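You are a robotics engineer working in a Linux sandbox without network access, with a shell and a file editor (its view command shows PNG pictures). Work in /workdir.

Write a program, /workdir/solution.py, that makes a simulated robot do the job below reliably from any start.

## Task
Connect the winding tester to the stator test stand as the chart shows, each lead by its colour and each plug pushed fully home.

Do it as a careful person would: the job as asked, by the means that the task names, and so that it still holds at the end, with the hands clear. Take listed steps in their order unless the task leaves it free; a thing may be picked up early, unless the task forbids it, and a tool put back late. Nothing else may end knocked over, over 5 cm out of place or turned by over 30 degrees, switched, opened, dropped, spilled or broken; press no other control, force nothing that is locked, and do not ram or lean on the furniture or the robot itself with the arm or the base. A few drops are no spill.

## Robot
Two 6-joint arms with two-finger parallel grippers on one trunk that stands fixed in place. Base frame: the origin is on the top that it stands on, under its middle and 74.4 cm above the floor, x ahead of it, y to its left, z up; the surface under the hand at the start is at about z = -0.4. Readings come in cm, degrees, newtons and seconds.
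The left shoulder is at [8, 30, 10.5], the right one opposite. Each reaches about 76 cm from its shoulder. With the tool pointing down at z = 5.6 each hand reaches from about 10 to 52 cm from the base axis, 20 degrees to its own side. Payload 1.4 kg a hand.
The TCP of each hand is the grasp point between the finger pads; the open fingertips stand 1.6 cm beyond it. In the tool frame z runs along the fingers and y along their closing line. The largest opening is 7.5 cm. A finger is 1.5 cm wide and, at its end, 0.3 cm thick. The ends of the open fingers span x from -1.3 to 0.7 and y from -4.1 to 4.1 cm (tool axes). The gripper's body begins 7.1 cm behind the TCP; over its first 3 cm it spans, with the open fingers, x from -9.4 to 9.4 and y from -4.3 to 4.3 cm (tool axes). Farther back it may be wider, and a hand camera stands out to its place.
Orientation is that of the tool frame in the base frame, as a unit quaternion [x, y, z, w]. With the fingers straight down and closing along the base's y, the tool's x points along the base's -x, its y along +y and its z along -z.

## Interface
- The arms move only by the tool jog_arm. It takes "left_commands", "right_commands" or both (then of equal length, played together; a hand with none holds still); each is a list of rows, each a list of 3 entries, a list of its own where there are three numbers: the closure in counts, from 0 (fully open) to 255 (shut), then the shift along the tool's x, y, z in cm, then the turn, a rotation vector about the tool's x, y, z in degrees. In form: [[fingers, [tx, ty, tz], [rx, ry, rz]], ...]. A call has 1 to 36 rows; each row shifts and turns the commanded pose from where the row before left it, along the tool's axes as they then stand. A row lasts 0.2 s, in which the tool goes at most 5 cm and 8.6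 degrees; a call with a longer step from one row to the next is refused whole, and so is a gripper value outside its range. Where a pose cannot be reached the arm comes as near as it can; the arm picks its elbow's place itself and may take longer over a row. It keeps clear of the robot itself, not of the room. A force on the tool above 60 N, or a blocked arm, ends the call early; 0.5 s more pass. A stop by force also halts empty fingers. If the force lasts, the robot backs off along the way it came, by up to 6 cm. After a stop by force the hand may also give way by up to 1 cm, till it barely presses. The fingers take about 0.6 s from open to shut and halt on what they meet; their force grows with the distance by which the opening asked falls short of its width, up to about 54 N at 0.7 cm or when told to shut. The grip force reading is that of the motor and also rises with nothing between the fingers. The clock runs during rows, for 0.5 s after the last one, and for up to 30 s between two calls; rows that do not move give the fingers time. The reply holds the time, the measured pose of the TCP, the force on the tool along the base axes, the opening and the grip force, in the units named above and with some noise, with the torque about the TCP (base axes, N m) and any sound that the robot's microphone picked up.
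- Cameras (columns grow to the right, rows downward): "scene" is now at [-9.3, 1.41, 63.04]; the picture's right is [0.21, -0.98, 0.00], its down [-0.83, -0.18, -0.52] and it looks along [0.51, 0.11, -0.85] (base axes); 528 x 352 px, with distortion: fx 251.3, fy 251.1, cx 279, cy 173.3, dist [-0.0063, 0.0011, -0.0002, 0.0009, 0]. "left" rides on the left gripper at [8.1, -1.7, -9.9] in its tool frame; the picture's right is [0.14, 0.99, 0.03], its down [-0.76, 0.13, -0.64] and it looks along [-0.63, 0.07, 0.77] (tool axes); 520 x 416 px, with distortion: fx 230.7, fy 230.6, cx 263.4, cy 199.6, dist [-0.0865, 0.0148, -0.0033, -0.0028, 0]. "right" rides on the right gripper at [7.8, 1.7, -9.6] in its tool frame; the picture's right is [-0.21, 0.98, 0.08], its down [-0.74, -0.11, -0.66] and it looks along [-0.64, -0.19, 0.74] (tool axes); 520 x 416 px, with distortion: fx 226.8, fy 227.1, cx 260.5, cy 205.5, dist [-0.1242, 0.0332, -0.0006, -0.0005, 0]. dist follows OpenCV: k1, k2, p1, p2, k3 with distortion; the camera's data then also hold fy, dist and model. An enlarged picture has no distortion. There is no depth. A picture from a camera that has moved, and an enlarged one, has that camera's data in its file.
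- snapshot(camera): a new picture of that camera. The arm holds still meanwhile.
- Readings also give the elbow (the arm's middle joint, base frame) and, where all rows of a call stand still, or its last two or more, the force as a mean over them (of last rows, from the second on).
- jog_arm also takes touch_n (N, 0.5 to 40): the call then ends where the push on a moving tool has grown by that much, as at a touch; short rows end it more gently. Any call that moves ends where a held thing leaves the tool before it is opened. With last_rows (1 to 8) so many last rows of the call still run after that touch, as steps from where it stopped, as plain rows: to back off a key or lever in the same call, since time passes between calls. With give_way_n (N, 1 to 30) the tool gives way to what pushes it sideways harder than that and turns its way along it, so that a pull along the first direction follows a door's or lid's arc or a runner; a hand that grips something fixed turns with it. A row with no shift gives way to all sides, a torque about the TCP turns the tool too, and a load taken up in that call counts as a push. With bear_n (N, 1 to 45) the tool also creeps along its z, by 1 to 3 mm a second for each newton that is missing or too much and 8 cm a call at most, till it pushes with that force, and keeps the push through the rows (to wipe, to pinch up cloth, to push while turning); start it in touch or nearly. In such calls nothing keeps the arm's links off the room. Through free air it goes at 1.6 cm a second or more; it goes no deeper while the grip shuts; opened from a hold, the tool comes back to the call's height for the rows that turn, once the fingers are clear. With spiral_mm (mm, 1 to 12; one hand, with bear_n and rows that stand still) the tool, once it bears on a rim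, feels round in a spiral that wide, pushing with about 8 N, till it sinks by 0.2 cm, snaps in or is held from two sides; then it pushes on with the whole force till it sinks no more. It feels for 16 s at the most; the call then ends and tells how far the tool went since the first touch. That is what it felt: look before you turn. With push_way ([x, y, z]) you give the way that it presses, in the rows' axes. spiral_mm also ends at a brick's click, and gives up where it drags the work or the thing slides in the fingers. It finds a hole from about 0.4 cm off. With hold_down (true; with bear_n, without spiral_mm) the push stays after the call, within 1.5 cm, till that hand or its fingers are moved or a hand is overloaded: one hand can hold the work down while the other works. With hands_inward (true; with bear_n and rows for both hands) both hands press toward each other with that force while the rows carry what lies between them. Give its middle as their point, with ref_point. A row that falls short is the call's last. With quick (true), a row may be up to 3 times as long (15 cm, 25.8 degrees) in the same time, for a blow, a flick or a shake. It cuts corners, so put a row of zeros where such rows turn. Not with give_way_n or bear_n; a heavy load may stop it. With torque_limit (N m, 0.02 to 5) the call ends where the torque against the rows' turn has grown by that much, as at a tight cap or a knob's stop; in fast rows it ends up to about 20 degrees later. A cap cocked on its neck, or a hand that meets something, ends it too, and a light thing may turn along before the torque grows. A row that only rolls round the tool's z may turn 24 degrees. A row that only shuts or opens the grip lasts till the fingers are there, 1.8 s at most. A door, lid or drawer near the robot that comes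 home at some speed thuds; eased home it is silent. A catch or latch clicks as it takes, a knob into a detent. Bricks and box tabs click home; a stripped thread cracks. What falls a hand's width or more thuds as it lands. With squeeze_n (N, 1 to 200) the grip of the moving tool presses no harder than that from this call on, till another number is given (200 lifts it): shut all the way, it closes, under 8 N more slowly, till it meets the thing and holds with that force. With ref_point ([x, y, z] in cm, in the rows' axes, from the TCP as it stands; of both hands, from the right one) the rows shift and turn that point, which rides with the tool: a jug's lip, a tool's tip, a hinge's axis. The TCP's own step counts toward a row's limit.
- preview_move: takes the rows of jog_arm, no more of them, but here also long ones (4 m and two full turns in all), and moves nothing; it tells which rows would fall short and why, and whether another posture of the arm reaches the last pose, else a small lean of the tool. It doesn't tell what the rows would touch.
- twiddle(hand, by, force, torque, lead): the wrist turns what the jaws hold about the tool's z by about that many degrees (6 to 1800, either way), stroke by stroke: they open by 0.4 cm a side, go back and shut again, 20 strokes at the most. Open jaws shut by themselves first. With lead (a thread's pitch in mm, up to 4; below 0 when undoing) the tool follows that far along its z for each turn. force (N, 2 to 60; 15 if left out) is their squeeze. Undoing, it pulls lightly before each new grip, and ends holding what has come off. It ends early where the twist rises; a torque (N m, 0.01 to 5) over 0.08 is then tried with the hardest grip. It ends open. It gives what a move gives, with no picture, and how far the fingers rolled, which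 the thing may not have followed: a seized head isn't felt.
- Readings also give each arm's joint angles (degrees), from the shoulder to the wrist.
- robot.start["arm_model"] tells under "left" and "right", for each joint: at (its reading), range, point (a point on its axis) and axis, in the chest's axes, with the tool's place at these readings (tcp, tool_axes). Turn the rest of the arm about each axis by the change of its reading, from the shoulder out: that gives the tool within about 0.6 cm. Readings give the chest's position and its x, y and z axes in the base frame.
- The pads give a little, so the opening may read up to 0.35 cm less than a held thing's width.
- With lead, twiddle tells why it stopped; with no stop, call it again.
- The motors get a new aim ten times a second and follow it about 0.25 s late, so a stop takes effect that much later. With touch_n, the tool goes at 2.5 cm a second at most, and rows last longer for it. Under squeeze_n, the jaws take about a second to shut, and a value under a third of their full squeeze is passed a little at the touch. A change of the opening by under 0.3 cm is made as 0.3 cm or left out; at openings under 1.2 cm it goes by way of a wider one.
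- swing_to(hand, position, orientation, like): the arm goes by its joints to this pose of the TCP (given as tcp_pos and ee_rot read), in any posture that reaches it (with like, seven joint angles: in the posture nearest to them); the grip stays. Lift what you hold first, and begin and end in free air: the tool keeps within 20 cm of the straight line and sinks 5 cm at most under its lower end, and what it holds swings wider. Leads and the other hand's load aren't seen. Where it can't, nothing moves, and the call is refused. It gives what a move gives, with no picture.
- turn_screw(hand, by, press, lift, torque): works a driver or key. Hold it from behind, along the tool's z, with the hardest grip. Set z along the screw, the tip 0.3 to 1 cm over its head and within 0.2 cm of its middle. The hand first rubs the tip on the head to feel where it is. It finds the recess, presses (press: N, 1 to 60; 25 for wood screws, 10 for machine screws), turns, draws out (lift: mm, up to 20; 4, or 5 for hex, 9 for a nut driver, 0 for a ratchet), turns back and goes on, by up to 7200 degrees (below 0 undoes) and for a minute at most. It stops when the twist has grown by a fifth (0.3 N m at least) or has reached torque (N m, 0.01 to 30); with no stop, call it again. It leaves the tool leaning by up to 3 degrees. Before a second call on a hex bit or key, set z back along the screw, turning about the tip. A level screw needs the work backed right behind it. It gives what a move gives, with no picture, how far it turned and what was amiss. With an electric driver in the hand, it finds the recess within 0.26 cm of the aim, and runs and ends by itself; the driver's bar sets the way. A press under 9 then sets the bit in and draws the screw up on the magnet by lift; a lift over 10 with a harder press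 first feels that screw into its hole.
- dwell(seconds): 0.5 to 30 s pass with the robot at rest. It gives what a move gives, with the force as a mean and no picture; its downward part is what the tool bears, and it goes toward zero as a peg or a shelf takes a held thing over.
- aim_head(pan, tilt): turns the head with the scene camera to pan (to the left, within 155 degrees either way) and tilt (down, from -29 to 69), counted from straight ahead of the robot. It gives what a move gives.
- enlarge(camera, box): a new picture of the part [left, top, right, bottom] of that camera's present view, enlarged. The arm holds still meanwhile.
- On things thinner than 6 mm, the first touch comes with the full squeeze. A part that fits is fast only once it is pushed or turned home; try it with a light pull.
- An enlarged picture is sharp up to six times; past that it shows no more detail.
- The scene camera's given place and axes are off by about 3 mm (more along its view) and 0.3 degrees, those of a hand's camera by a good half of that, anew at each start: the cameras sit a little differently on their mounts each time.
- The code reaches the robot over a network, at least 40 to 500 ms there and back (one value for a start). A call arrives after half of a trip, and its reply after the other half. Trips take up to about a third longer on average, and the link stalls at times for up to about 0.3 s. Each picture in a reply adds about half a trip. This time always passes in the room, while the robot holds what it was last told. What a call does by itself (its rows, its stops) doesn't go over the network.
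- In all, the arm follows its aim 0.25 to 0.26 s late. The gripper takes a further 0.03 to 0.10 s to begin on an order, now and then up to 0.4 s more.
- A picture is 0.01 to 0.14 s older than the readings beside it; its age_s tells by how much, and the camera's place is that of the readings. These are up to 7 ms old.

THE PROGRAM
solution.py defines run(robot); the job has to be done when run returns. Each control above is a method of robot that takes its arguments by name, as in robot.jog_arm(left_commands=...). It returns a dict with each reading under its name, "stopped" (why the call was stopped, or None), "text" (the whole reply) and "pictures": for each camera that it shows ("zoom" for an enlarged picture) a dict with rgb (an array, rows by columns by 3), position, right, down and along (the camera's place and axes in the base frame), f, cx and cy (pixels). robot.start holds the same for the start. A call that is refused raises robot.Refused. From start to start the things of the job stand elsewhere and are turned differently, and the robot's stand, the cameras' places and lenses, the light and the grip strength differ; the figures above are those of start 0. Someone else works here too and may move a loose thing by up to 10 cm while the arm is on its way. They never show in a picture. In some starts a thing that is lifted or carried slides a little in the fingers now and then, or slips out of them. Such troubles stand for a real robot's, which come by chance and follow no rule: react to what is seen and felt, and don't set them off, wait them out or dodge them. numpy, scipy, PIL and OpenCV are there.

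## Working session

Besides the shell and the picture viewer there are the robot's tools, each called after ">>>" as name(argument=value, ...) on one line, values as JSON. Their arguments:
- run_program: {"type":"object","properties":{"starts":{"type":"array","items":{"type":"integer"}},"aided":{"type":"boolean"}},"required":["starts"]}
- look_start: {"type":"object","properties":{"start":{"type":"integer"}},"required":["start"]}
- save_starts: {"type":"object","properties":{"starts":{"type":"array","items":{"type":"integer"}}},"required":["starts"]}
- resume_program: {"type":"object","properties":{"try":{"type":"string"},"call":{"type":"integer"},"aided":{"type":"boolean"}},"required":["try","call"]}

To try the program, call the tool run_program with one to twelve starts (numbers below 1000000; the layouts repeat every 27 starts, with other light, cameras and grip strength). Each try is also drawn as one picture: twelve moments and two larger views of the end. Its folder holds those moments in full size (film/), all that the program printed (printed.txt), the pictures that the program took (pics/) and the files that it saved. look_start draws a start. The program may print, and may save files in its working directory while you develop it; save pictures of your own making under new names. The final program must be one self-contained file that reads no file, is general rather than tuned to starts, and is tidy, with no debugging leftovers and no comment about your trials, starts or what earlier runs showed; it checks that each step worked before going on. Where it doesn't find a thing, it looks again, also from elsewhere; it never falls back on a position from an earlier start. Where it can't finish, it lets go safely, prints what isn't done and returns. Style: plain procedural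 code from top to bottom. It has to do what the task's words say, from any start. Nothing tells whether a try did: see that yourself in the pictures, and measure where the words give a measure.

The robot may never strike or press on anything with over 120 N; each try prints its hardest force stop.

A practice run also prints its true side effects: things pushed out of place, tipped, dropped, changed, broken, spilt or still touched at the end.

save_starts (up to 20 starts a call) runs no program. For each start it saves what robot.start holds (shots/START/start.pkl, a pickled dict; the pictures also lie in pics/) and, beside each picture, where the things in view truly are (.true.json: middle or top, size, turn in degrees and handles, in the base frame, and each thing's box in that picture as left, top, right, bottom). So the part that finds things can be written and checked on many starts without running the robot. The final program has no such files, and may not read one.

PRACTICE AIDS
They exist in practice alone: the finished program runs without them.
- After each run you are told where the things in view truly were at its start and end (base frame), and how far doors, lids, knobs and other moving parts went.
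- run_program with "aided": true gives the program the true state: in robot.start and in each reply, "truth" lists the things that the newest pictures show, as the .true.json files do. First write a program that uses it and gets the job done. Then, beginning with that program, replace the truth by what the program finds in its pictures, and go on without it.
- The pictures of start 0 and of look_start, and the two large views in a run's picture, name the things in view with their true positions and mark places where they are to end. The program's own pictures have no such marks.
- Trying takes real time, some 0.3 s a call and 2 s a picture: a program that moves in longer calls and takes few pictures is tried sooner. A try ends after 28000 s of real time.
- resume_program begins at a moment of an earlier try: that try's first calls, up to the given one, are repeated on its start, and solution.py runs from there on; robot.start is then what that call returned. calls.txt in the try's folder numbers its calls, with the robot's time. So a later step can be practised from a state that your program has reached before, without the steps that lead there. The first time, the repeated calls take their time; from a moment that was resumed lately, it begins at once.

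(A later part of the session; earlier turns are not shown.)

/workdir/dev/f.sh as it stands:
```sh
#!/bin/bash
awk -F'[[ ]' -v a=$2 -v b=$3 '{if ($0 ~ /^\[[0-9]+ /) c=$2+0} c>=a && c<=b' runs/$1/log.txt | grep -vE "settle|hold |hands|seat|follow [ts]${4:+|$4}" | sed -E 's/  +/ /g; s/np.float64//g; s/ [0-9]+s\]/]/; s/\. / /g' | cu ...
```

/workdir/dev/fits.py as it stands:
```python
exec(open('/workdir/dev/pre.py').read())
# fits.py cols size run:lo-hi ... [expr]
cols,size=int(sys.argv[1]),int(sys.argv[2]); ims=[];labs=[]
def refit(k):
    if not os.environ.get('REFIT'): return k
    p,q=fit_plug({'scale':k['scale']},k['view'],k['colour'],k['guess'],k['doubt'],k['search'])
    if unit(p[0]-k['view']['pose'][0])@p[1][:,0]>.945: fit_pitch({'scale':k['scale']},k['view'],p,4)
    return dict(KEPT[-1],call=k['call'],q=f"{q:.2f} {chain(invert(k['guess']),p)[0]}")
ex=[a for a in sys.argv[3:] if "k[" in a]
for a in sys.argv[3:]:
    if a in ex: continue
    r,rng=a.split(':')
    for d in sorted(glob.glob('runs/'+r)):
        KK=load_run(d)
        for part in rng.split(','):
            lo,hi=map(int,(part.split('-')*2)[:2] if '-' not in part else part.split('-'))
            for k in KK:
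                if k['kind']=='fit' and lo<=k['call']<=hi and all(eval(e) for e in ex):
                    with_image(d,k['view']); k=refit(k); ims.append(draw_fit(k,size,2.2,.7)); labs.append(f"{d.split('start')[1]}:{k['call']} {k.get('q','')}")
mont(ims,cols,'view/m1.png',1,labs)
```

>>> run_program(starts=[67,68,70,75,78,54,58,60,64,66,96,71])

```text
start 67: the program ran to its end; ended at 1061 s after 716 calls; force stops 0; side effects: none; picture: runs/044_start67/film.png
truly, at the start (base frame, cm): red test lead middle [24.6, 15.9, -0.6]; red plug middle [37.2, 37.1, -0.3], turned 4.0 degrees; red plug middle [15.7, -7.8, -0.3], turned -64.0 degrees; yellow test lead middle [21.2, -0.9, -0.7]; yellow plug middle [20.7, 23.9, -0.3], turned -60.0 degrees; yellow plug middle [12.6, -24.8, -0.3], turned 178.0 degrees; blue test lead middle [37.0, -2.2, -0.5]; blue plug middle [44.2, 22.5, -0.3], turned 168.0 degrees; blue plug middle [37.4, -26.3, -0.3], turned -23.0 degrees; black test lead middle [31.1, 11.7, -0.7]; black plug middle [39.5, 33.5, -0.3], turned -157.0 degrees; black plug middle [24.8, -11.3, -0.3], turned -48.0 degrees; green test lead middle [32.8, -0.8, -0.7]; green plug middle [36.3, 23.8, -0.3], turned -50.0 degrees; green plug middle [31.2, -25.8, -0.3], turned -90.0 degrees; stator test stand middle [50.0, -15.8, 5.9], turned -104.0 degrees
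truly, at the end (base frame, cm): red test lead middle [33.8, 6.0, 0.9]; red plug middle [47.3, 19.0, 2.8], turned -87.0 degrees; red plug middle [43.8, -10.0, 2.8], turned 92.0 degrees; yellow test lead middle [32.9, 3.1, 1.0]; yellow plug middle [46.7, 14.9, 2.8], turned -86.0 degrees; yellow plug middle [42.8, -14.0, 2.8], turned 76.0 degrees; blue test lead middle [32.6, -1.3, 0.4]; blue plug middle [46.0, 10.8, 2.8], turned -88.0 degrees; blue plug middle [41.8, -18.0, 2.8], turned 154.0 degrees; black test lead middle [31.5, -4.7, 0.7]; black plug middle [45.3, 6.7, 2.8], turned -90.0 degrees; black plug middle [40.7, -22.0, 2.8], turned 110.0 degrees; green test lead middle [32.7, -1.8, 0.5]; green plug middle [44.6, 2.7, 2.8], turned -82.0 degrees; green plug middle [44.7, -6.0, 2.8], turned 77.0 degrees; phase separator middle [27.2, 59.4, 3.8], turned -100.0 degrees

start 68: the program ran to its end; ended at 1795 s after 1172 calls; force stops 0; side effects: none; picture: runs/044_start68/film.png
truly, at the start (base frame, cm): red test lead middle [33.7, -1.5, 0.5]; red plug middle [44.2, 22.2, 0.6], turned 137.0 degrees; red plug middle [25.3, -26.1, 0.6], turned -66.0 degrees; yellow test lead middle [21.2, 2.9, 0.5]; yellow plug middle [30.0, 21.8, 1.2], turned -56.0 degrees; yellow plug middle [15.0, -21.2, 0.6], turned -53.0 degrees; blue test lead middle [37.7, -4.8, 0.3]; blue plug middle [49.7, 17.9, 0.6], turned -98.0 degrees; blue plug middle [28.0, -28.8, 0.6], turned 124.0 degrees; black test lead middle [26.9, -7.8, 0.2]; black plug middle [22.9, 16.3, 0.6], turned -61.0 degrees; black plug middle [20.9, -32.2, 0.6], turned -168.0 degrees; green test lead middle [33.0, -16.7, 0.2]; green plug middle [36.0, 9.1, 0.6], turned 97.0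 degrees; green plug middle [35.8, -41.0, 0.6], turned 125.0 degrees; stator test stand middle [44.9, -26.4, 7.0], turned -92.0 degrees
truly, at the end (base frame, cm): red test lead middle [33.0, -1.7, 1.4]; red plug middle [46.2, 9.9, 3.8], turned -97.0 degrees; red plug middle [39.8, -20.0, 3.8], turned 79.0 degrees; yellow test lead middle [32.3, -7.2, 1.7]; yellow plug middle [45.3, 5.7, 3.8], turned -101.0 degrees; yellow plug middle [39.0, -24.2, 3.8], turned -102.0 degrees; blue test lead middle [30.1, -11.3, 1.3]; blue plug middle [44.4, 1.5, 3.8], turned -86.0 degrees; blue plug middle [38.0, -28.4, 3.8], turned -103.0 degrees; black test lead middle [29.7, -13.8, 2.0]; black plug middle [43.4, -2.6, 3.8], turned -99.0 degrees; black plug middle [37.2, -32.5, 3.9], turned -103.0 degrees; green test lead middle [30.9, -11.9, 1.6]; green plug middle [42.6, -6.8, 3.8], turned -95.0 degrees; green plug middle [40.6, -15.8, 3.8], turned 80.0 degrees; phase separator middle [28.1, 49.2, 4.7], turned -104.0 degrees

start 70: the program ran to its end; ended at 1635 s after 1017 calls; force stops 0; side effects: none; picture: runs/044_start70/film.png
truly, at the start (base frame, cm): red test lead middle [38.7, -13.6, 0.0]; red plug middle [38.8, 11.5, 0.4], turned 166.0 degrees; red plug middle [41.9, -39.1, 0.2], turned 2.0 degrees; yellow test lead middle [18.8, -5.8, -0.2]; yellow plug middle [16.7, 19.8, 0.2], turned -49.0 degrees; yellow plug middle [18.0, -31.0, 0.2], turned -145.0 degrees; blue test lead middle [31.6, -0.8, -0.2]; blue plug middle [23.2, 22.7, 0.2], turned -41.0 degrees; blue plug middle [34.5, -25.6, 0.2], turned -68.0 degrees; black test lead middle [23.7, -2.9, -0.1]; black plug middle [11.7, 18.4, 0.2], turned -173.0 degrees; black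 plug middle [27.7, -25.9, 0.2], turned -52.0 degrees; green test lead middle [39.1, -1.6, -0.2]; green plug middle [36.1, 24.0, 0.2], turned -160.0 degrees; green plug middle [42.1, -27.0, 0.2], turned -74.0 degrees; stator test stand middle [50.4, -20.4, 6.5], turned -73.0 degrees
truly, at the end (base frame, cm): red test lead middle [32.0, -3.0, 0.9]; red plug middle [41.7, 15.5, 3.3], turned -74.0 degrees; red plug middle [41.9, -18.6, 3.3], turned -138.0 degrees; yellow test lead middle [32.4, -7.3, 1.7]; yellow plug middle [42.3, 11.4, 3.4], turned -107.0 degrees; yellow plug middle [43.2, -22.6, 3.3], turned 143.0 degrees; blue test lead middle [33.6, -11.1, 1.6]; blue plug middle [42.8, 7.2, 3.3], turned -75.0 degrees; blue plug middle [44.5, -26.7, 3.4], turned -76.0 degrees; black test lead middle [34.1, -15.8, 1.7]; black plug middle [43.4, 3.0, 3.3], turned -77.0 degrees; black plug middle [45.8, -30.7, 3.3], turned -95.0 degrees; green test lead middle [29.3, -7.4, 0.8]; green plug middle [43.8, -1.2, 3.3], turned -76.0 degrees; green plug middle [40.8, -14.5, 3.3], turned 125.0 degrees; phase separator middle [21.6, 49.5, 4.2], turned -84.0 degrees

start 75: the program ran to its end; ended at 1707 s after 1057 calls; force stops 0; side effects: none; picture: runs/044_start75/film.png
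truly, at the start (base frame, cm): red test lead middle [33.8, -3.4, -0.1]; red plug middle [36.6, 20.5, 0.3], turned 132.0 degrees; red plug middle [26.2, -26.1, 0.3], turned -45.0 degrees; yellow test lead middle [22.6, 11.7, -0.1]; yellow plug middle [31.4, 34.2, 0.3], turned -110.0 degrees; yellow plug middle [19.7, -10.2, 0.3], turned -150.0 degrees; blue test lead middle [41.4, 9.2, -0.1]; blue plug middle [40.6, 34.5, 0.3], turned -130.0 degrees; blue plug middle [36.4, -15.9, 0.3], turned -26.0 degrees; black test lead middle [27.7, 1.1, -0.1]; black plug middle [36.0, 25.3, 0.3], turned -150.0 degrees; black plug middle [16.9, -22.0, 0.3], turned -77.0 degrees; green test lead middle [43.6, 1.8, -0.1]; green plug middle [51.3, 26.8, 0.3], turned 75.0 degrees; green plug middle [36.9, -23.5, 0.3], turned -46.0 degrees; stator test stand middle [50.1, -19.4, 6.8], turned -103.0 degrees
truly, at the end (base frame, cm): red test lead middle [34.5, 1.8, 1.0]; red plug middle [46.6, 16.4, 3.5], turned -53.0 degrees; red plug middle [43.6, -13.4, 3.5], turned 94.0 degrees; yellow test lead middle [32.5, -0.8, 1.6]; yellow plug middle [46.3, 12.1, 3.5], turned -86.0 degrees; yellow plug middle [42.6, -17.6, 3.5], turned 136.0 degrees; blue test lead middle [33.6, -2.9, 1.2]; blue plug middle [45.9, 7.8, 3.5], turned -93.0 degrees; blue plug middle [41.7, -21.8, 3.5], turned -103.0 degrees; black test lead middle [31.5, -9.0, 1.5]; black plug middle [45.5, 3.5, 3.5], turned -87.0 degrees; black plug middle [40.7, -26.0, 3.5], turned 91.0 degrees; green test lead middle [31.6, -3.4, 1.1]; green plug middle [45.1, -0.7, 3.5], turned 77.0 degrees; green plug middle [44.6, -9.3, 3.5], turned 85.0 degrees; phase separator middle [36.5, 56.2, 4.3], turned -103.0 degrees

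start 78: the program ran to its end; ended at 3431 s after 1721 calls; force stops 0; side effects: none; picture: runs/044_start78/film.png
truly, at the start (base frame, cm): red test lead middle [23.6, 7.9, -0.3]; red plug middle [29.5, 31.2, 0.0], turned 11.0 degrees; red plug middle [14.0, -12.0, 0.0], turned -153.0 degrees; yellow test lead middle [20.2, -0.6, -0.3]; yellow plug middle [21.3, 24.5, 0.0], turned -80.0 degrees; yellow plug middle [18.9, -25.9, 0.0], turned -41.0 degrees; blue test lead middle [35.0, -4.6, -0.3]; blue plug middle [37.6, 18.9, 0.0], turned -140.0 degrees; blue plug middle [31.3, -28.4, 0.0], turned 166.0 degrees; black test lead middle [28.3, -5.9, -0.4]; black plug middle [31.7, 19.7, 0.0], turned -59.0 degrees; black plug middle [28.4, -31.3, 0.0], turned -32.0 degrees; green test lead middle [36.0, -14.8, -0.4]; green plug middle [35.4, 11.2, 0.0], turned 143.0 degrees; green plug middle [36.9, -40.7, 0.0], turned -4.0 degrees; stator test stand middle [44.6, -24.0, 6.1], turned -88.0 degrees
truly, at the end (base frame, cm): red test lead middle [31.0, 3.2, 0.5]; red plug middle [47.5, 16.5, 3.0], turned -78.0 degrees; red plug middle [23.8, -4.4, 0.3], turned 144.0 degrees; yellow test lead middle [33.1, -2.8, 1.3]; yellow plug middle [46.4, 12.5, 3.0], turned -96.0 degrees; yellow plug middle [39.2, -22.5, 3.0], turned -100.0 degrees; blue test lead middle [32.6, -7.3, 0.8]; blue plug middle [45.4, 8.6, 3.0], turned -101.0 degrees; blue plug middle [38.5, -26.6, 3.0], turned -111.0 degrees; black test lead middle [31.5, -11.5, 1.1]; black plug middle [44.3, 4.7, 3.0], turned -99.0 degrees; black plug middle [37.8, -30.6, 3.0], turned -110.0 degrees; green test lead middle [30.9, -8.6, 0.9]; green plug middle [43.3, 0.7, 3.0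], turned -102.0 degrees; green plug middle [40.4, -14.5, 3.0], turned -100.0 degrees; phase separator middle [26.2, 51.9, 4.0], turned -96.0 degrees
Not done: the red lead is not home in the stand.

start 54: the program did not end by itself; ended at 1324 s after 913 calls; force stops 0; side effects: none; picture: runs/044_start54/film.png
truly, at the start (base frame, cm): red test lead middle [29.7, -1.4, -0.1]; red plug middle [34.5, 23.6, 0.3], turned -147.0 degrees; red plug middle [26.2, -25.5, 0.3], turned -163.0 degrees; yellow test lead middle [20.8, 9.7, -0.1]; yellow plug middle [22.7, 35.1, 0.3], turned -174.0 degrees; yellow plug middle [21.7, -16.2, 0.3], turned -84.0 degrees; blue test lead middle [39.2, 8.8, -0.1]; blue plug middle [42.7, 34.0, 0.3], turned -36.0 degrees; blue plug middle [36.8, -16.9, 0.3], turned -54.0 degrees; black test lead middle [24.6, 2.1, -0.1]; black plug middle [28.7, 26.5, 0.3], turned -96.0 degrees; black plug middle [14.0, -19.6, 0.3], turned -177.0 degrees; green test lead middle [33.9, -6.1, 0.0]; green plug middle [43.7, 18.0, 0.3], turned -133.0 degrees; green plug middle [28.8, -30.8, 0.3], turned -29.0 degrees; stator test stand middle [46.5, -19.6, 6.7], turned -96.0 degrees
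truly, at the end (base frame, cm): red test lead middle [34.5, 5.4, 1.4]; red plug middle [47.6, 21.8, 3.5], turned -101.0 degrees; red plug middle [39.3, -14.5, 3.5], turned 97.0 degrees; yellow test lead middle [29.9, 10.3, 1.0]; yellow plug middle [46.2, 17.7, 3.5], turned -101.0 degrees; yellow plug middle [22.9, 6.6, 0.5], turned -83.0 degrees; blue test lead middle [33.3, -2.6, 1.1]; blue plug middle [45.1, 13.6, 3.5], turned -105.0 degrees; blue plug middle [38.4, -23.0, 3.5], turned -96.0 degrees; black test lead middle [31.8, -6.9, 2.4]; black plug middle [43.7, 9.5, 3.5], turned -100.0 degrees; black plug middle [37.9, -27.3, 3.5], turned 119.0 degrees; green test lead middle [28.2, -2.0, 1.0]; green plug middle [42.5, 5.4, 3.5], turned -88.0 degrees; green plug middle [39.6, -10.3, 3.5], turned 94.0 degrees; phase separator middle [29.0, 53.9, 4.6], turned -98.0 degrees

start 58: the program ran to its end; ended at 1840 s after 979 calls; force stops 0; side effects: none; picture: runs/044_start58/film.png
truly, at the start (base frame, cm): red test lead middle [29.3, -3.7, -0.1]; red plug middle [29.4, 21.8, 0.3], turned -152.0 degrees; red plug middle [33.3, -28.3, 0.3], turned -12.0 degrees; yellow test lead middle [27.1, -16.7, -0.1]; yellow plug middle [23.5, 9.2, 0.3], turned 114.0 degrees; yellow plug middle [30.7, -42.7, 0.3], turned 110.0 degrees; blue test lead middle [41.4, 1.8, -0.1]; blue plug middle [39.3, 27.5, 0.3], turned 72.0 degrees; blue plug middle [44.5, -24.1, 0.3], turned -20.0 degrees; black test lead middle [17.7, -1.1, -0.1]; black plug middle [17.3, 23.4, 0.3], turned 47.0 degrees; black plug middle [27.5, -24.8, 0.3], turned -6.0 degrees; green test lead middle [38.1, 1.8, 0.0]; green plug middle [42.9, 27.4, 0.3], turned 25.0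 degrees; green plug middle [36.2, -24.3, 0.3], turned 136.0 degrees; stator test stand middle [53.1, -20.4, 6.9], turned -86.0 degrees
truly, at the end (base frame, cm): red test lead middle [31.5, -2.5, 1.0]; red plug middle [39.4, 15.7, 3.6], turned -69.0 degrees; red plug middle [44.9, -16.5, 3.6], turned -100.0 degrees; yellow test lead middle [32.4, -6.4, 2.0]; yellow plug middle [40.4, 11.4, 3.6], turned -77.0 degrees; yellow plug middle [45.2, -20.9, 3.6], turned -126.0 degrees; blue test lead middle [32.4, -10.5, 1.1]; blue plug middle [41.3, 7.1, 3.6], turned -69.0 degrees; blue plug middle [45.5, -25.3, 3.6], turned -128.0 degrees; black test lead middle [32.7, -14.9, 1.7]; black plug middle [42.3, 2.8, 3.6], turned -68.0 degrees; black plug middle [45.9, -29.7, 3.6], turned 115.0 degrees; green test lead middle [31.3, -9.4, 0.9]; green plug middle [43.3, -1.4, 3.6], turned 97.0 degrees; green plug middle [44.6, -12.2, 3.6], turned 100.0 degrees; phase separator middle [24.0, 47.8, 4.6], turned -86.0 degrees

start 60: the program ran to its end; ended at 1431 s after 916 calls; force stops 0; side effects: none; picture: runs/044_start60/film.png
truly, at the start (base frame, cm): red test lead middle [29.4, -15.1, -0.4]; red plug middle [30.2, 10.9, -0.2], turned -127.0 degrees; red plug middle [28.2, -41.2, -0.2], turned -11.0 degrees; yellow test lead middle [15.0, -3.3, -0.6]; yellow plug middle [13.7, 20.7, -0.2], turned -46.0 degrees; yellow plug middle [15.3, -27.3, -0.2], turned -39.0 degrees; blue test lead middle [37.9, -7.1, -0.6]; blue plug middle [39.7, 19.0, -0.2], turned -160.0 degrees; blue plug middle [36.3, -33.1, -0.2], turned -9.0 degrees; black test lead middle [25.9, -7.2, -0.6]; black plug middle [20.4, 16.5, -0.2], turned -137.0 degrees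; black plug middle [25.2, -30.0, -0.2], turned 19.0 degrees; green test lead middle [27.5, -6.5, -0.2]; green plug middle [25.6, 18.5, -0.2], turned -124.0 degrees; green plug middle [31.0, -31.0, -0.2], turned -67.0 degrees; stator test stand middle [47.0, -24.9, 6.2], turned -87.0 degrees
truly, at the end (base frame, cm): red test lead middle [30.6, -5.7, 0.6]; red plug middle [42.8, 11.5, 3.0], turned -85.0 degrees; red plug middle [39.9, -20.6, 3.0], turned -90.0 degrees; yellow test lead middle [30.2, -7.8, 1.1]; yellow plug middle [42.8, 7.3, 3.0], turned -79.0 degrees; yellow plug middle [39.9, -24.9, 3.1], turned -85.0 degrees; blue test lead middle [30.9, -11.6, 0.6]; blue plug middle [42.8, 3.0, 3.0], turned -87.0 degrees; blue plug middle [39.9, -29.1, 3.0], turned -89.0 degrees; black test lead middle [30.7, -16.3, 1.3]; black plug middle [42.8, -1.2, 3.0], turned -85.0 degrees; black plug middle [40.0, -33.3, 3.0], turned 108.0 degrees; green test lead middle [31.4, -5.9, 1.2]; green plug middle [42.8, -5.5, 3.0], turned 48.0 degrees; green plug middle [39.7, -16.4, 3.0], turned 95.0 degrees; phase separator middle [29.2, 43.2, 3.9], turned -93.0 degrees

start 64: the program ran to its end; ended at 1920 s after 1187 calls; force stops 1, the hardest at 69 N; side effects: none; picture: runs/044_start64/film.png
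truly, at the start (base frame, cm): red test lead middle [23.7, -9.3, -0.3]; red plug middle [32.0, 13.6, 0.1], turned -84.0 degrees; red plug middle [21.5, -33.6, 0.1], turned -154.0 degrees; yellow test lead middle [20.4, -10.0, -0.3]; yellow plug middle [20.1, 13.8, 0.1], turned -41.0 degrees; blue test lead middle [37.6, 4.8, 0.2]; blue plug middle [37.7, 29.6, 0.1], turned -45.0 degrees; blue plug middle [36.7, -20.9, 0.1], turned 174.0 degrees; black test lead middle [37.3, 4.6, -0.1]; black plug middle [42.1, 30.1, 0.1], turned 117.0 degrees; black plug middle [28.6, -19.5, 0.1], turned -146.0 degrees; green test lead middle [33.1, -8.8, -0.3]; green plug middle [36.8, 16.8, 0.1], turned -83.0 degrees; green plug middle [29.6, -34.5, 0.1], turned -56.0 degrees; stator test stand middle [46.9, -15.9, 6.5], turned -101.0 degrees; winding tester middle [51.3, 11.5, 4.9], turned -92.0 degrees
truly, at the end (base frame, cm): red test lead middle [30.5, 4.6, 1.1]; red plug middle [44.0, 20.2, 3.3], turned -80.0 degrees; red plug middle [40.2, -10.3, 3.3], turned 89.0 degrees; yellow test lead middle [31.4, 1.0, 1.3]; yellow plug middle [43.8, 15.9, 3.3], turned -85.0 degrees; yellow plug middle [39.6, -14.5, 3.3], turned 82.0 degrees; blue test lead middle [33.0, -2.2, 1.2]; blue plug middle [43.8, 11.7, 3.3], turned -94.0 degrees; blue plug middle [38.7, -18.6, 3.3], turned 89.0 degrees; black test lead middle [31.2, -6.8, 2.5]; black plug middle [43.7, 7.4, 3.3], turned -88.0 degrees; black plug middle [38.0, -22.8, 3.3], turned -96.0 degrees; green test lead middle [30.2, -0.5, 1.3]; green plug middle [43.5, 3.2, 3.3], turned -73.0 degrees; green plug middle [41.1, -6.1, 3.3], turned 84.0 degrees; phase separator middle [30.1, 54.2, 4.2], turned -100.0 degrees

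start 66: the program did not end by itself; ended at 984 s after 672 calls; force stops 0; side effects: yellow test lead a is still touched; picture: runs/044_start66/film.png
truly, at the start (base frame, cm): red test lead middle [32.7, -4.4, -0.7]; red plug middle [36.8, 20.2, -0.3], turned 48.0 degrees; red plug middle [29.3, -29.5, -0.3], turned -37.0 degrees; yellow test lead middle [24.0, -13.6, -0.7]; yellow plug middle [21.2, 11.6, -0.3], turned -39.0 degrees; yellow plug middle [21.8, -38.9, -0.3], turned 166.0 degrees; blue test lead middle [41.6, -0.7, -0.7]; blue plug middle [46.0, 24.9, -0.3], turned 170.0 degrees; blue plug middle [37.2, -26.3, -0.3], turned 5.0 degrees; black test lead middle [24.0, 3.0, -0.6]; black plug middle [25.2, 28.4, -0.3], turned -47.0 degrees; black plug middle [19.0, -22.2, -0.3], turned 149.0 degrees; green test lead middle [35.8, -18.5, -0.7]; green plug middle [36.8, 6.8, -0.3], turned -24.0 degrees; green plug middle [31.9, -43.9, -0.3], turned -19.0 degrees; stator test stand middle [48.5, -26.9, 5.8], turned -98.0 degrees
truly, at the end (base frame, cm): red test lead middle [33.6, -3.2, 0.6]; red plug middle [45.3, 12.8, 2.7], turned -94.0 degrees; red plug middle [41.9, -21.8, 2.7], turned 105.0 degrees; yellow test lead middle [23.0, -11.4, -0.1]; yellow plug middle [18.3, 0.4, 0.5], turned -50.0 degrees; yellow plug middle [41.3, -25.8, 2.7], turned 95.0 degrees; blue test lead middle [32.6, -11.1, 0.4]; blue plug middle [43.8, 4.8, 2.7], turned -89.0 degrees; blue plug middle [40.7, -29.9, 2.7], turned -166.0 degrees; black test lead middle [24.8, 2.7, -0.5]; black plug middle [19.7, -22.7, -0.3], turned -171.0 degrees; green test lead middle [29.8, -7.0, 0.5]; green plug middle [42.3, -3.2, 2.7], turned -81.0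 degrees; green plug middle [42.5, -17.8, 2.7], turned 95.0 degrees; stator test stand middle [48.5, -26.9, 5.8], turned -98.0 degrees; winding tester middle [50.9, 3.5, 4.2], turned -101.0 degrees

start 96: the program ran to its end; ended at 1472 s after 959 calls; force stops 0; side effects: none; picture: runs/044_start96/film.png
truly, at the start (base frame, cm): red test lead middle [35.7, -15.2, -0.1]; red plug middle [45.6, 8.7, 0.2], turned -166.0 degrees; red plug middle [27.2, -39.8, 0.2], turned 33.0 degrees; yellow test lead middle [16.5, 7.7, -0.2]; yellow plug middle [25.1, 28.8, 0.2], turned 38.0 degrees; yellow plug middle [20.2, -16.6, 0.2], turned -62.0 degrees; blue test lead middle [39.8, 2.1, -0.2]; blue plug middle [40.2, 28.1, 0.2], turned -139.0 degrees; blue plug middle [38.8, -24.0, 0.2], turned -25.0 degrees; black test lead middle [30.7, -0.1, -0.2]; black plug middle [27.1, 24.6, 0.2], turned -81.0 degrees; black plug middle [27.8, -24.6, 0.2], turned -75.0 degrees; green test lead middle [36.9, -2.3, 0.1]; green plug middle [43.1, 20.8, 0.3], turned -117.0 degrees; green plug middle [35.6, -27.5, 0.2], turned -84.0 degrees; stator test stand middle [50.5, -24.7, 6.5], turned -76.0 degrees
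truly, at the end (base frame, cm): red test lead middle [38.8, -3.1, 1.2]; red plug middle [48.5, 16.3, 3.3], turned -100.0 degrees; red plug middle [42.4, -22.4, 3.3], turned 122.0 degrees; yellow test lead middle [37.9, -7.0, 2.0]; yellow plug middle [47.5, 12.2, 3.3], turned -88.0 degrees; yellow plug middle [43.4, -26.5, 3.3], turned 126.0 degrees; blue test lead middle [38.9, -11.1, 0.6]; blue plug middle [46.3, 8.3, 3.3], turned -104.0 degrees; blue plug middle [44.4, -30.5, 3.3], turned -78.0 degrees; black test lead middle [37.8, -15.3, 3.1]; black plug middle [45.2, 4.3, 3.3], turned -107.0 degrees; black plug middle [45.4, -34.5, 3.3], turned 111.0 degrees; green test lead middle [35.3, -5.8, 1.4]; green plug middle [44.1, 0.3, 3.3], turned -96.0 degrees; green plug middle [41.3, -18.5, 3.3], turned 133.0 degrees; phase separator middle [29.0, 50.7, 4.1], turned -96.0 degrees

start 71: the program ran to its end; ended at 1735 s after 1037 calls; force stops 0; side effects: none; picture: runs/044_start71/film.png
truly, at the start (base frame, cm): red test lead middle [35.1, -16.3, 0.1]; red plug middle [32.6, 8.5, 0.3], turned -93.0 degrees; red plug middle [35.4, -41.6, 0.3], turned 177.0 degrees; yellow test lead middle [19.6, 4.0, 0.1]; yellow plug middle [27.9, 25.3, 0.3], turned -162.0 degrees; yellow plug middle [26.0, -19.6, 0.3], turned -138.0 degrees; blue test lead middle [40.5, -3.7, 0.0]; blue plug middle [45.2, 21.1, 0.3], turned 166.0 degrees; blue plug middle [34.5, -28.2, 0.3], turned 69.0 degrees; black test lead middle [23.4, 6.1, 0.0]; black plug middle [37.4, 26.1, 0.3], turned -28.0 degrees; black plug middle [16.2, -17.7, 0.3], turned -43.0 degrees; green test lead middle [32.2, -15.4, 0.1]; green plug middle [37.4, 9.6, 0.3], turned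 51.0 degrees; green plug middle [29.6, -38.9, 0.3], turned -112.0 degrees; stator test stand middle [47.5, -27.1, 6.5], turned -101.0 degrees
truly, at the end (base frame, cm): red test lead middle [44.3, -0.4, 3.0]; red plug middle [58.4, 16.3, 3.4], turned -125.0 degrees; red plug middle [41.1, -21.6, 3.4], turned -115.0 degrees; yellow test lead middle [42.6, -3.8, 3.1]; yellow plug middle [55.9, 13.1, 3.4], turned -131.0 degrees; yellow plug middle [40.4, -25.6, 3.4], turned -98.0 degrees; blue test lead middle [41.8, -7.7, 1.9]; blue plug middle [53.4, 9.9, 3.4], turned -119.0 degrees; blue plug middle [39.6, -29.6, 3.4], turned 88.0 degrees; black test lead middle [39.3, -11.3, 3.1]; black plug middle [50.8, 6.7, 3.4], turned -130.0 degrees; black plug middle [38.8, -33.6, 3.4], turned -80.0 degrees; green test lead middle [39.0, -2.4, 2.8]; green plug middle [48.3, 3.5, 3.4], turned -128.0 degrees; green plug middle [42.0, -17.6, 3.4], turned -112.0 degrees; phase separator middle [25.7, 49.4, 4.1], turned -99.0 degrees
```

```bash
cd /workdir; python3 dev/sum.py 044 | sed -E 's/<([0-9]+):laid>/L/g; s/<[0-9]+:rolled[^>]*>/R/g'; for s in 54 66; do echo "--- $s"; ls runs/044_start$s | grep -v "cell_\|map_"; cat runs/044_start$s/printed.txt; tail -n 4 runs/044_start$s/log.txt | cut -c1-200; tail -n 2 runs/044_start$s/calls.txt | cut -c1-200; done
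```

```text
## 54 [9/10 t:0.0,0.0,0 s:0.0,0.0,0] | 64 gre>s llfw s5x2 | 128 gre>t llfw L | 164 gre>t lldi <170:sloped 0.80> s5x5 | 229 blu>t lldi s5x6 | 294 blu>s rrfw s5x3 | 363 red>s lldi s11x10 | 433 red>t llfw <443:sloped 0.50> s5x4 | 509 bla>t llfw s5x6 | 583 bla>s lrfw <598:NO SPOT> L SETB | 614 bla>s rrfl L | 651 bla>s rrdi s5x3 | 706 yel>t llfw s5x4 | 784 yel>s rrfl L | 824 yel>s rrfw R <835:slip -2.50> L | 867 yel>s rrfw R <878:wide 0.40> R <884:slip -2.50> SETB
## 58 [10/10 s:0.0,0.0,0 t:-0.1,0.2,-0] | 55 FREE green left <69:braced True> | 149 gre>t rrdi R R s5x5 | 207 gre>s rrdi s7x4 | 261 blu>t llfw s5x5 <333:no way blue 1> | 333 TUG blue right 39. -12. 1. <341:SNAG [ 3 -1 1 1 -7 1.]> <343:tugged 0.34> SETB <355:no way blue 1> | 355 TUG blue right 35. -9. 1. <365:tugged 0.35> SETB | 378 blu>s rrdi s5x4 | 434 red>s rrdi s5x6 | 496 red>t llfw s5x6 | 573 yel>s rrdi s5x4 | 633 yel>t llfl L | 673 yel>t llfw <712:not held> L SETB | 738 yel>t lldi <740:sloped 2.00> L | 773 yel>t llfw R R s7x7 | 855 bla>s rrdi <861:sloped 0.80> s5x4 | 913 bla>t rrdi s5x5 END 979 1826s
## 60 [10/10 t:0.0,-0.0,0 s:0.5,0.3,-2] | 64 gre>t rrdi s5x3 | 118 gre>s rrfw <171:slid 5 0.50> <172:stuck 5> <173:no hold> s5x1 | 194 blu>t llfw s5x4 | 263 blu>s rrfw <300:not held> L SETB | 326 blu>s rrfw <371:P0> s5x5 | 413 red>s rrdi <445:p30> s5x2 | 477 red>t llfw s5x3 | 547 bla>t rrdi s5x2 | 603 bla>s rrdi <609:sloped 0.80> <635:P0> s5x3 | 681 yel>t rlfw <695:NO SPOT> L SETB | 715 yel>t llfw s5x3 | 787 yel>s rrfw <824:not held> L SETB | 848 yel>s rrdi <878:p15> s5x2 END 916 1422s
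## 64 [10/10 t:0.0,0.0,-0 s:0.0,0.0,0] | 64 gre>t llfw <76:slip -2.70> <103:not held> L SETB | 132 yel>t llfl L | 172 yel>t lldi s7x7 f4 | 262 yel>s rrfw <292:meet the robot's body; short by 0.3 > SETB | 312 yel>s rrdi s7x4 | 368 blu>t lldi s5x6 | 429 blu>s rrfw SETB | 481 blu>s rrdi R R L SETB(l4f1) | 552 blu>s rrdi R R <563:  limit at 69 N (the readings are fr> <592:slipped 5>  FALSE last@5(2.1) SETB(l3f1) | 612 gre>t lldi s7x6 | 670 gre>s llfw s7x5 | 745 bla>t llfw s7x5 <822:no way black 1> | 822 TUG black left 29. -5. 1. <832:tugged 0.29> SETB | 845 bla>s rrfl L | 884 bla>s rrfw s5x3 | 949 red>t lldi s7x4 | 1004 red>s lldi s5x5 | 1064 AGAIN blue stand short right  FALSE last@None(None) SETB(l7f0) | 1098 blu>s rrfw <1110:slip -3.50> s5x5 END 1187 1910s
## 66 [7/10 t:0.0,0.0,0 s:0.0,0.0,-0] | 64 gre>t rrdi s9x5 | 123 gre>s rrdi s7x3 | 181 blu>t llfw s5x2 | 249 blu>s rrfw SETB | 289 blu>s rrdi s5x2 | 339 red>t lldi s5x1 | 389 red>s rrfw SETB | 438 red>s rrdi s5x3 | 492 yel>s rrdi s5x2 | 544 yel>t llfw <581:not held> L SETB | 607 yel>t llfw R R SETB | 650 yel>t llfw R R
## 67 [10/10 t:0.0,-0.0,0 s:-0.0,0.0,-0] | 64 blu>s rrdi s5x4 | 116 blu>t llfw s5x6 | 193 gre>t lldi s5x6 | 257 gre>s lldi s7x6 | 320 bla>t lldi s5x6 | 379 bla>s rrfw s5x4 | 448 red>t lldi s5x4 | 506 red>s lldi s5x7 | 576 yel>t llfw s5x4 | 648 yel>s lldi s5x5 END 716 1056s
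## 68 [10/10 t:0.0,0.0,-0 s:1.7,1.7,-9] | 64 gre>t rrfw <75:wide 0.17> <79:slip 3.60> s5x6 | 149 gre>s rrfw L | 185 gre>s rrdi <190:sloped 0.80> <220:slid 5 0.50> <221:stuck 5> <222:no hold> <226:slid 5 0.30> <227:stuck 5>  FALSE last@5(1.31) SETB(l2f1) | 239 AGAIN green stand short left <258:P-15> <263:NO PANEL {'cal> <266:stuck 5>  FALSE last@None(None) SETB(l3f0) | 282 AGAIN green stand short left <307:P-15> s5x2 | 337 red>t lldi s5x5 | 391 red>s rrfw <435:no hold> <450:stuck 5>  FALSE last@5(0.87) SETB(l4f1) | 462 AGAIN red stand short left <494:P-15> s11x9 | 547 blu>s rrfw <594:P15> s5x3 <629:no way blue 1> | 629 TUG blue left 43. 7. 1. <639:tugged 0.35> SETB | 652 blu>t lldi s5x6 | 713 yel>t lldi <719:sloped 0.80> R s5x5 | 772 yel>s lrfw <786:NO SPOT> L SETB | 802 yel>s rrfl L | 843 yel>s rrfw <900:p30> s5x3 | 936 bla>t rrdi s7x5 | 992 bla>s rrfw <1037:p0> L SETB(l5f3) | 1099 bla>s rrdi <1128:P0> s5x3 END 1172 1787s
## 70 [10/10 t:0.0,0.0,0 s:0.0,0.0,0] | 53 FREE green left <68:braced True> | 145 gre>t rrfw s5x3 | 215 gre>s rrfw <227:slip 3.40> s7x4 | 292 red>s rrfw s5x5 | 367 red>t llfl L | 405 red>t lldi s7x4 | 458 blu>s rrdi s7x3 | 513 blu>t llfl L | 552 blu>t llfw s7x6 | 625 bla>s rrfw s9x5 | 706 bla>t rrfw <712:sloped 0.80> <717:wide 0.12> s9x5 | 796 yel>s rrfw s7x5 | 872 yel>t rlfw <886:NO SPOT> L SETB | 902 yel>t llfl L | 941 yel>t llfw s7x5 END 1017 1626s
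## 71 [10/10 t:4.1,-2.6,-10 s:0.0,0.0,-0] | 64 blu>s rrfw s5x3 | 135 blu>t llfw <179:not held> L SETB | 203 blu>t lldi R R <235:slid 5 0.50> <236:stuck 5> <241:p-0> s5x2 | 269 red>s rrfw <273:sloped 0.80> SETB | 310 gre>s rrfw s5x3 | 379 gre>t llfw <425:p-0> s5x2 | 463 red>s rrdi s5x2 | 514 red>t llfw R <562:p-0> <592:slid 7 2.00> <595:stuck 7> f2 FALSE last@7(1.41) SETB(l7f2) | 611 AGAIN red tester short left <634:p-0> s5x2 | 662 yel>t lldi <695:p-0> s5x4 | 729 yel>s rrfl L | 766 yel>s rrfw s5x2 | 837 bla>t lldi <843:sloped 0.80> <867:p-0> s5x2 | 897 bla>s lrfw <907:sloped 0.50> <911:NO SPOT> L SETB | 927 bla>s rrfl L | 966 bla>s rrfw s5x2 END 1037 1722s
## 75 [10/10 t:-0.0,-0.2,1 s:0.0,0.0,0] | 55 FREE green left <71:braced True> | 150 gre>s llfw s7x7 | 229 gre>t rrfw SETB | 276 gre>t rrdi R <282:sloped 0.80> R <301:not held> L SETB | 328 gre>t rrdi R R s5x5 | 390 blu>t llfw s7x7 | 468 blu>s rrfw <504:not held> L SETB | 527 blu>s rrdi s5x5 | 588 red>t llfw s7x5 | 663 red>s lldi s9x7 | 729 bla>t lldi s7x7 | 792 bla>s lrfw <806:NO SPOT> L SETB | 822 bla>s rrfl L | 859 bla>s rrdi <865:sloped 0.80> s5x4 | 915 yel>t lldi s9x8 | 979 yel>s rrfw s5x5 END 1057 1698s
## 78 [9/10 t:1.5,1.4,-9 s:1.9,1.5,-11] | 64 gre>t rrdi s9x6 | 125 gre>s rrfw <176:slid 5 0.50> <177:stuck 5> <178:no hold> <182:slid 5 0.60> <183:stuck 5>  FALSE last@5(1.04) SETB(l4f1) | 195 AGAIN green stand short left <222:P-0> s11x7 <242:slid 11 1.70> | 271 blu>s rrdi <299:P0> s5x5 | 339 blu>t llfw s5x4 | 413 bla>s rrdi <419:sloped 0.80> <445:P0> s5x3 | 483 bla>t llfw s5x6 | 562 red>t lldi s5x3 | 617 red>s rrfl L | 657 red>s rrdi <679:NO PANEL {'cal> <685:P30> <687:NO PANEL {'cal> L SETB | 717 red>s rrdi <740:NO PANEL {'cal> <746:P30> <748:NO PANEL {'cal> L SETB | 782 red>s rrdi R R <808:NO PANEL {'cal> <814:P30>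 <816:NO PANEL {'cal> L SETB | 848 TUG red left 24. -2. 1. <857:tugged 0.31> | 870 red>s rrfw R R <882:slip 2.40> <916:NO PANEL {'cal> <922:P30> <924:NO PANEL {'cal> L SETB | 958 red>s rrdi R R <985:NO PANEL {'cal> <991:P30> <993:NO PANEL {'cal> L SETB | 1028 red>s rrdi R R <1056:NO PANEL {'cal> <1062:P30> <1064:NO PANEL {'cal> L SETB | 1097 TUG red left 21. 4. 1. <1107:tugged 0.34> | 1122 yel>t llfw <1190:stuck 17> <1195:p-0> <1240:stuck 27>  FALSE last@27(0.74) SETB(l1f1) | 1256 AGAIN yellow tester short left <1274:slipped 5>  FALSE last@5(1.5) SETB(l3f0) | 1286 AGAIN yellow tester short left s9x7 | 1330 yel>s rrfw <1346:joint 4 at its end (1 is at the shou> SETB | 1363 TUG yellow right 22. -19. 1. <1372:tugged 0.34> | 1385 yel>s rrfw <1437:P15> s5x4 | 1475 red>s rrfw SETB | 1519 red>s rrdi R R <1550:NO PANEL {'cal> <1556:P30> <1558:NO PANEL {'cal> L SETB | 1593 red>s rrdi R R <1621:NO PANEL {'cal> <1627:P30> <1629:NO PANEL {'cal> L SETB | 1661 TUG red left 25. -8. 1. <1666:tugged 1.53> | 1684 red>s rrfw R <1689:sloped 0.80> R SETB END 1721 3424s
## 96 [10/10 t:0.0,-0.0,0 s:0.0,0.0,0] | 62 gre>t lldi s5x5 | 123 gre>s rrfw SETB | 163 gre>s rrfw <200:not held> L SETB | 226 gre>s rrdi R R s5x4 | 282 blu>t llfw s5x4 | 358 blu>s rrfw <367:slip 2.80> s5x5 | 432 red>s rrfw s5x5 | 502 red>t llfw <512:wide 0.25> <518:slip -3.90> s5x4 | 585 bla>s rrfw s7x7 | 666 bla>t llfl L | 704 bla>t llfw s5x4 | 777 yel>t lldi s5x4 | 836 yel>s rrfw <870:SNAG [-2 -1 1 -2 -3 -5.]> <871:not held> L SETB | 891 yel>s rrdi s5x6 END 959 1464s
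--- 54
calls.txt
film
film.png
log.txt
pics
printed.txt
solution.py
[904 1317s]   travel right 0.00 0 15.36 [ 26. -42.  25.]
[905 1321s]     drive r 17 q [-31. -25.  98.  72.  89.  -1.] lead [ 0.46  0.14 -0.76  0.76 -0.38 -0.1 ] tcp [25.43, -41.33, 25.24] F [1.4, 0.8, -1.8] w 2.63
[906 1321s] follow tester (0, 0) [ 47.48  13.16 -17.7 ] {'calls': 906, 'pics': 334, 'marks': 56, 'kept': 40, 'good': 40, 'med': 0.002, 'round': 15}
[907 1321s] follow stand (0, 0) [ 41.2  -19.37  -6.03] {'calls': 907, 'pics': 335, 'marks': 18, 'kept': 14, 'good': 14, 'med': 0.002, 'round': 15}
912 1323.4 s enlarge
913 1323.6 s enlarge
--- 66
calls.txt
film
film.png
log.txt
pics
printed.txt
solution.py
[668 974s]     drive l 2 q [64. 32. 78. 81. 83. 19.] lead [-0.3   1.03  0.57 -1.09 -0.39 -0.29] tcp [17.19, -0.58, 7.6] F [0.1, 1.0, 2.8] w 1.20
[669 976s]     drive l 4 q [64. 33. 83. 75. 83. 19.] lead [-0.44  1.17  0.54 -0.97 -0.58 -0.49] tcp [17.11, -0.57, 4.89] F [0.3, 0.5, 2.8] w 1.20
[670 977s]     drive l 3 q [64. 35. 87. 70. 83. 19.] lead [-0.55  1.08  0.67 -1.28 -0.71 -0.64] tcp [17.16, -0.6, 2.2] F [-1.1, -0.6, 1.9] w 1.20
[671 979s]     drive l 3 q [64. 35. 87. 69. 83. 19.] lead [-0.45  1.02  0.61 -0.68 -0.7  -0.54] tcp [17.3, -0.75, 2.06] F [-2.3, 0.3, 1.6] w 1.25
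671 978.6 s jog_arm
672 983.6 s jog_arm
```

```bash
cd /workdir && X="drive|travel|candidate|ready|grip |ROUND|preview|spot|laid|SETBACK|parted"; for a in "58 673 712" "60 263 300" "60 787 824" "64 64 103" "66 544 581" "71 135 179" "75 468 504" "96 163 200"; do set -- $a; echo "--- $a"; dev/f.sh 044_start$1 $2 $3 "$X|sight|==" | cut -c1-90 | tr '\n' ';'; echo; done; python3 dev/fits.py 6 220 044_start58:695-712 044_start60:285-300,808-824 044_start64:85-103 044_start71:160-179 044_start75:490-504 044_start96:185-200
```

```text
--- 58 673 712
[683] rel [0.03 0.14 0.15] -27.09 [2.4, -1.6, 0.8];[700] rel [0.03 0 0.52] 40.72 [0.8, 0.2, -0.3];[701] held yellow [-0.02 -0 0.26] 0.82 [ 0.5 -0.08 -0.06];[701] pitch 0.20 4.50 7.24;[701] sits True 0.50 -0.06 0.48;[712] held yellow [-0.39 -0.06 -0.19] 0.46 [ 0.89 -0.02 0.13];[712] pitch 6.80 2.19 23.38;[712] sits True 1.02 0.00 7.28;[712] !! not held;
--- 60 263 300
[271] rel [-0.36 -0.04 0.39] 12.42 [1.8, -0.5, -1.8];[286] rel [-0.36 -0 0.51] 40.51 [-2.6, -0.4, -0.4];[287] held blue [0.31 0.26 0.17] 0.33 [-0.21 -0.31 -0.01];[287] held blue [0.22 0 0.19] 0.23 [-0.12 -0.04 -0.03];[287] pitch -5.90 1.14 1.45;[287] sits True -0.22 -0.04 -5.41;[300] held blue [ 0.07 0.25 -0.03] 0.33 [-0.3 -0.29 -0.02];[300] held blue [ 1.38 0 -0.15] 0.35 [-1.61 -0.05 0.11];[300] pitch -0.10 0.80 0.32;[300] sits True -1.61 0.11 -5.41;[300] !! not held;
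--- 60 787 824
[794] rel [-0.17 0.17 0.61] 0.05 [1.1, -0.5, -0.9];[812] rel [-0.17 0 0.56] 40.36 [-2.5, 1.5, 1.0];[813] held yellow [ 1.36 -0.11 0.02] 0.56 [-1.07 0.04 0.2 ];[813] pitch 0.90 2.75 3.07;[813] sits True -1.05 0.21 1.54;[824] held yellow [ 0.83 -0.15 -0.23] 0.64 [-1.88 0.08 0.44];[824] pitch 2.30 7.79 18.18;[824] sits True -1.82 0.51 3.84;[824] !! not held;
--- 64 64 103
[75] gentle -0.03 7.20;[75] rel [-0.24 0.12 0.41] 12.10 [-0.8, 0.2, 2.9];[76] !! slip -2.70;[92] rel [-0.24 0 0.59] 40.24 [-0.1, 1.6, 0.6];[93] held green [ 0.94 -0.07 0.11] 0.50 [-0.72 0.07 0.15];[93] pitch 0.90 4.31 5.34;[93] sits True -0.70 0.16 1.66;[103] held green [ 0.69 -0.08 -0.18] 0.67 [-1.4 0.08 0.33];[103] pitch 0.80 8.96 11.21;[103] sits True -1.38 0.35 2.46;[103] !! not held;
--- 66 544 581
[553] rel [-0.06 -0.15 0.27] -27.14 [2.5, -0.6, -1.4];[569] rel [-0.06 0 0.34] 40.12 [-1.1, -1.0, 1.2];[570] held yellow [ 0.67 0.03 -0.21] 0.60 [-0.27 -0.13 0.17];[570] pitch 1.10 1.53 3.07;[570] sits True -0.24 0.18 1.98;[581] held yellow [-0.13 0.01 0.05] 0.68 [-0.11 -0.1 0.12];[581] pitch 17.80 2.47 20.06;[581] sits True 0.25 0.11 19.78;[581] !! not held;
--- 71 135 179
[143] rel [-0.3 0.08 0.84] 12.89 [-1.8, 2.0, 1.2];[167] rel [-0.3 0 0.23] 41.16 [0.0, -0.4, -0.4];[168] held blue [ 0.18 0.05 -0.05] 0.21 [-0.03 -0.06 -0.1 ];[168] pitch 1.50 2.06 8.14;[168] sits True -0.01 -0.10 1.34;[179] held blue [ 0.09 -0.08 0.41] 0.40 [-0.09 0.08 -0.51];[179] pitch -5.10 1.34 1.40;[179] sits True -0.14 -0.53 -3.76;[179] !! not held;
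--- 75 468 504
[476] rel [-0.15 0.03 0.32] -26.96 [-0.6, -0.3, 3.0];[492] rel [-0.15 -0 0.6 ] 40.08 [1.8, 2.4, 0.3];[493] held blue [ 0.89 -0.08 0.06] 0.64 [-0.58 0.15 0.2 ];[493] pitch 0.90 5.94 9.51;[493] sits True -0.56 0.21 1.83;[504] held blue [ 0.91 -0.14 -0.24] 0.71 [-1.47 0.25 0.45];[504] pitch 1.70 4.91 11.00;[504] sits True -1.43 0.49 3.53;[504] !! not held;
--- 96 163 200
[171] rel [-0.27 0.01 0.43] 12.26 [-0.2, 1.7, 2.5];[186] rel [-0.27 -0 0.3 ] 40.69 [2.1, 1.4, 0.6];[187] held green [0.7 0 0.19] 0.47 [-0.52 -0 -0.26];[187] pitch 0.30 6.40 6.87;[187] sits True -0.51 -0.26 0.61;[200] held green [ 1.43 -0.01 -0.31] 0.67 [-1.94 0.01 0.05];[200] pitch 2.20 14.14 12.80;[200] sits True -1.90 0.12 2.81;[200] !! not held;
```

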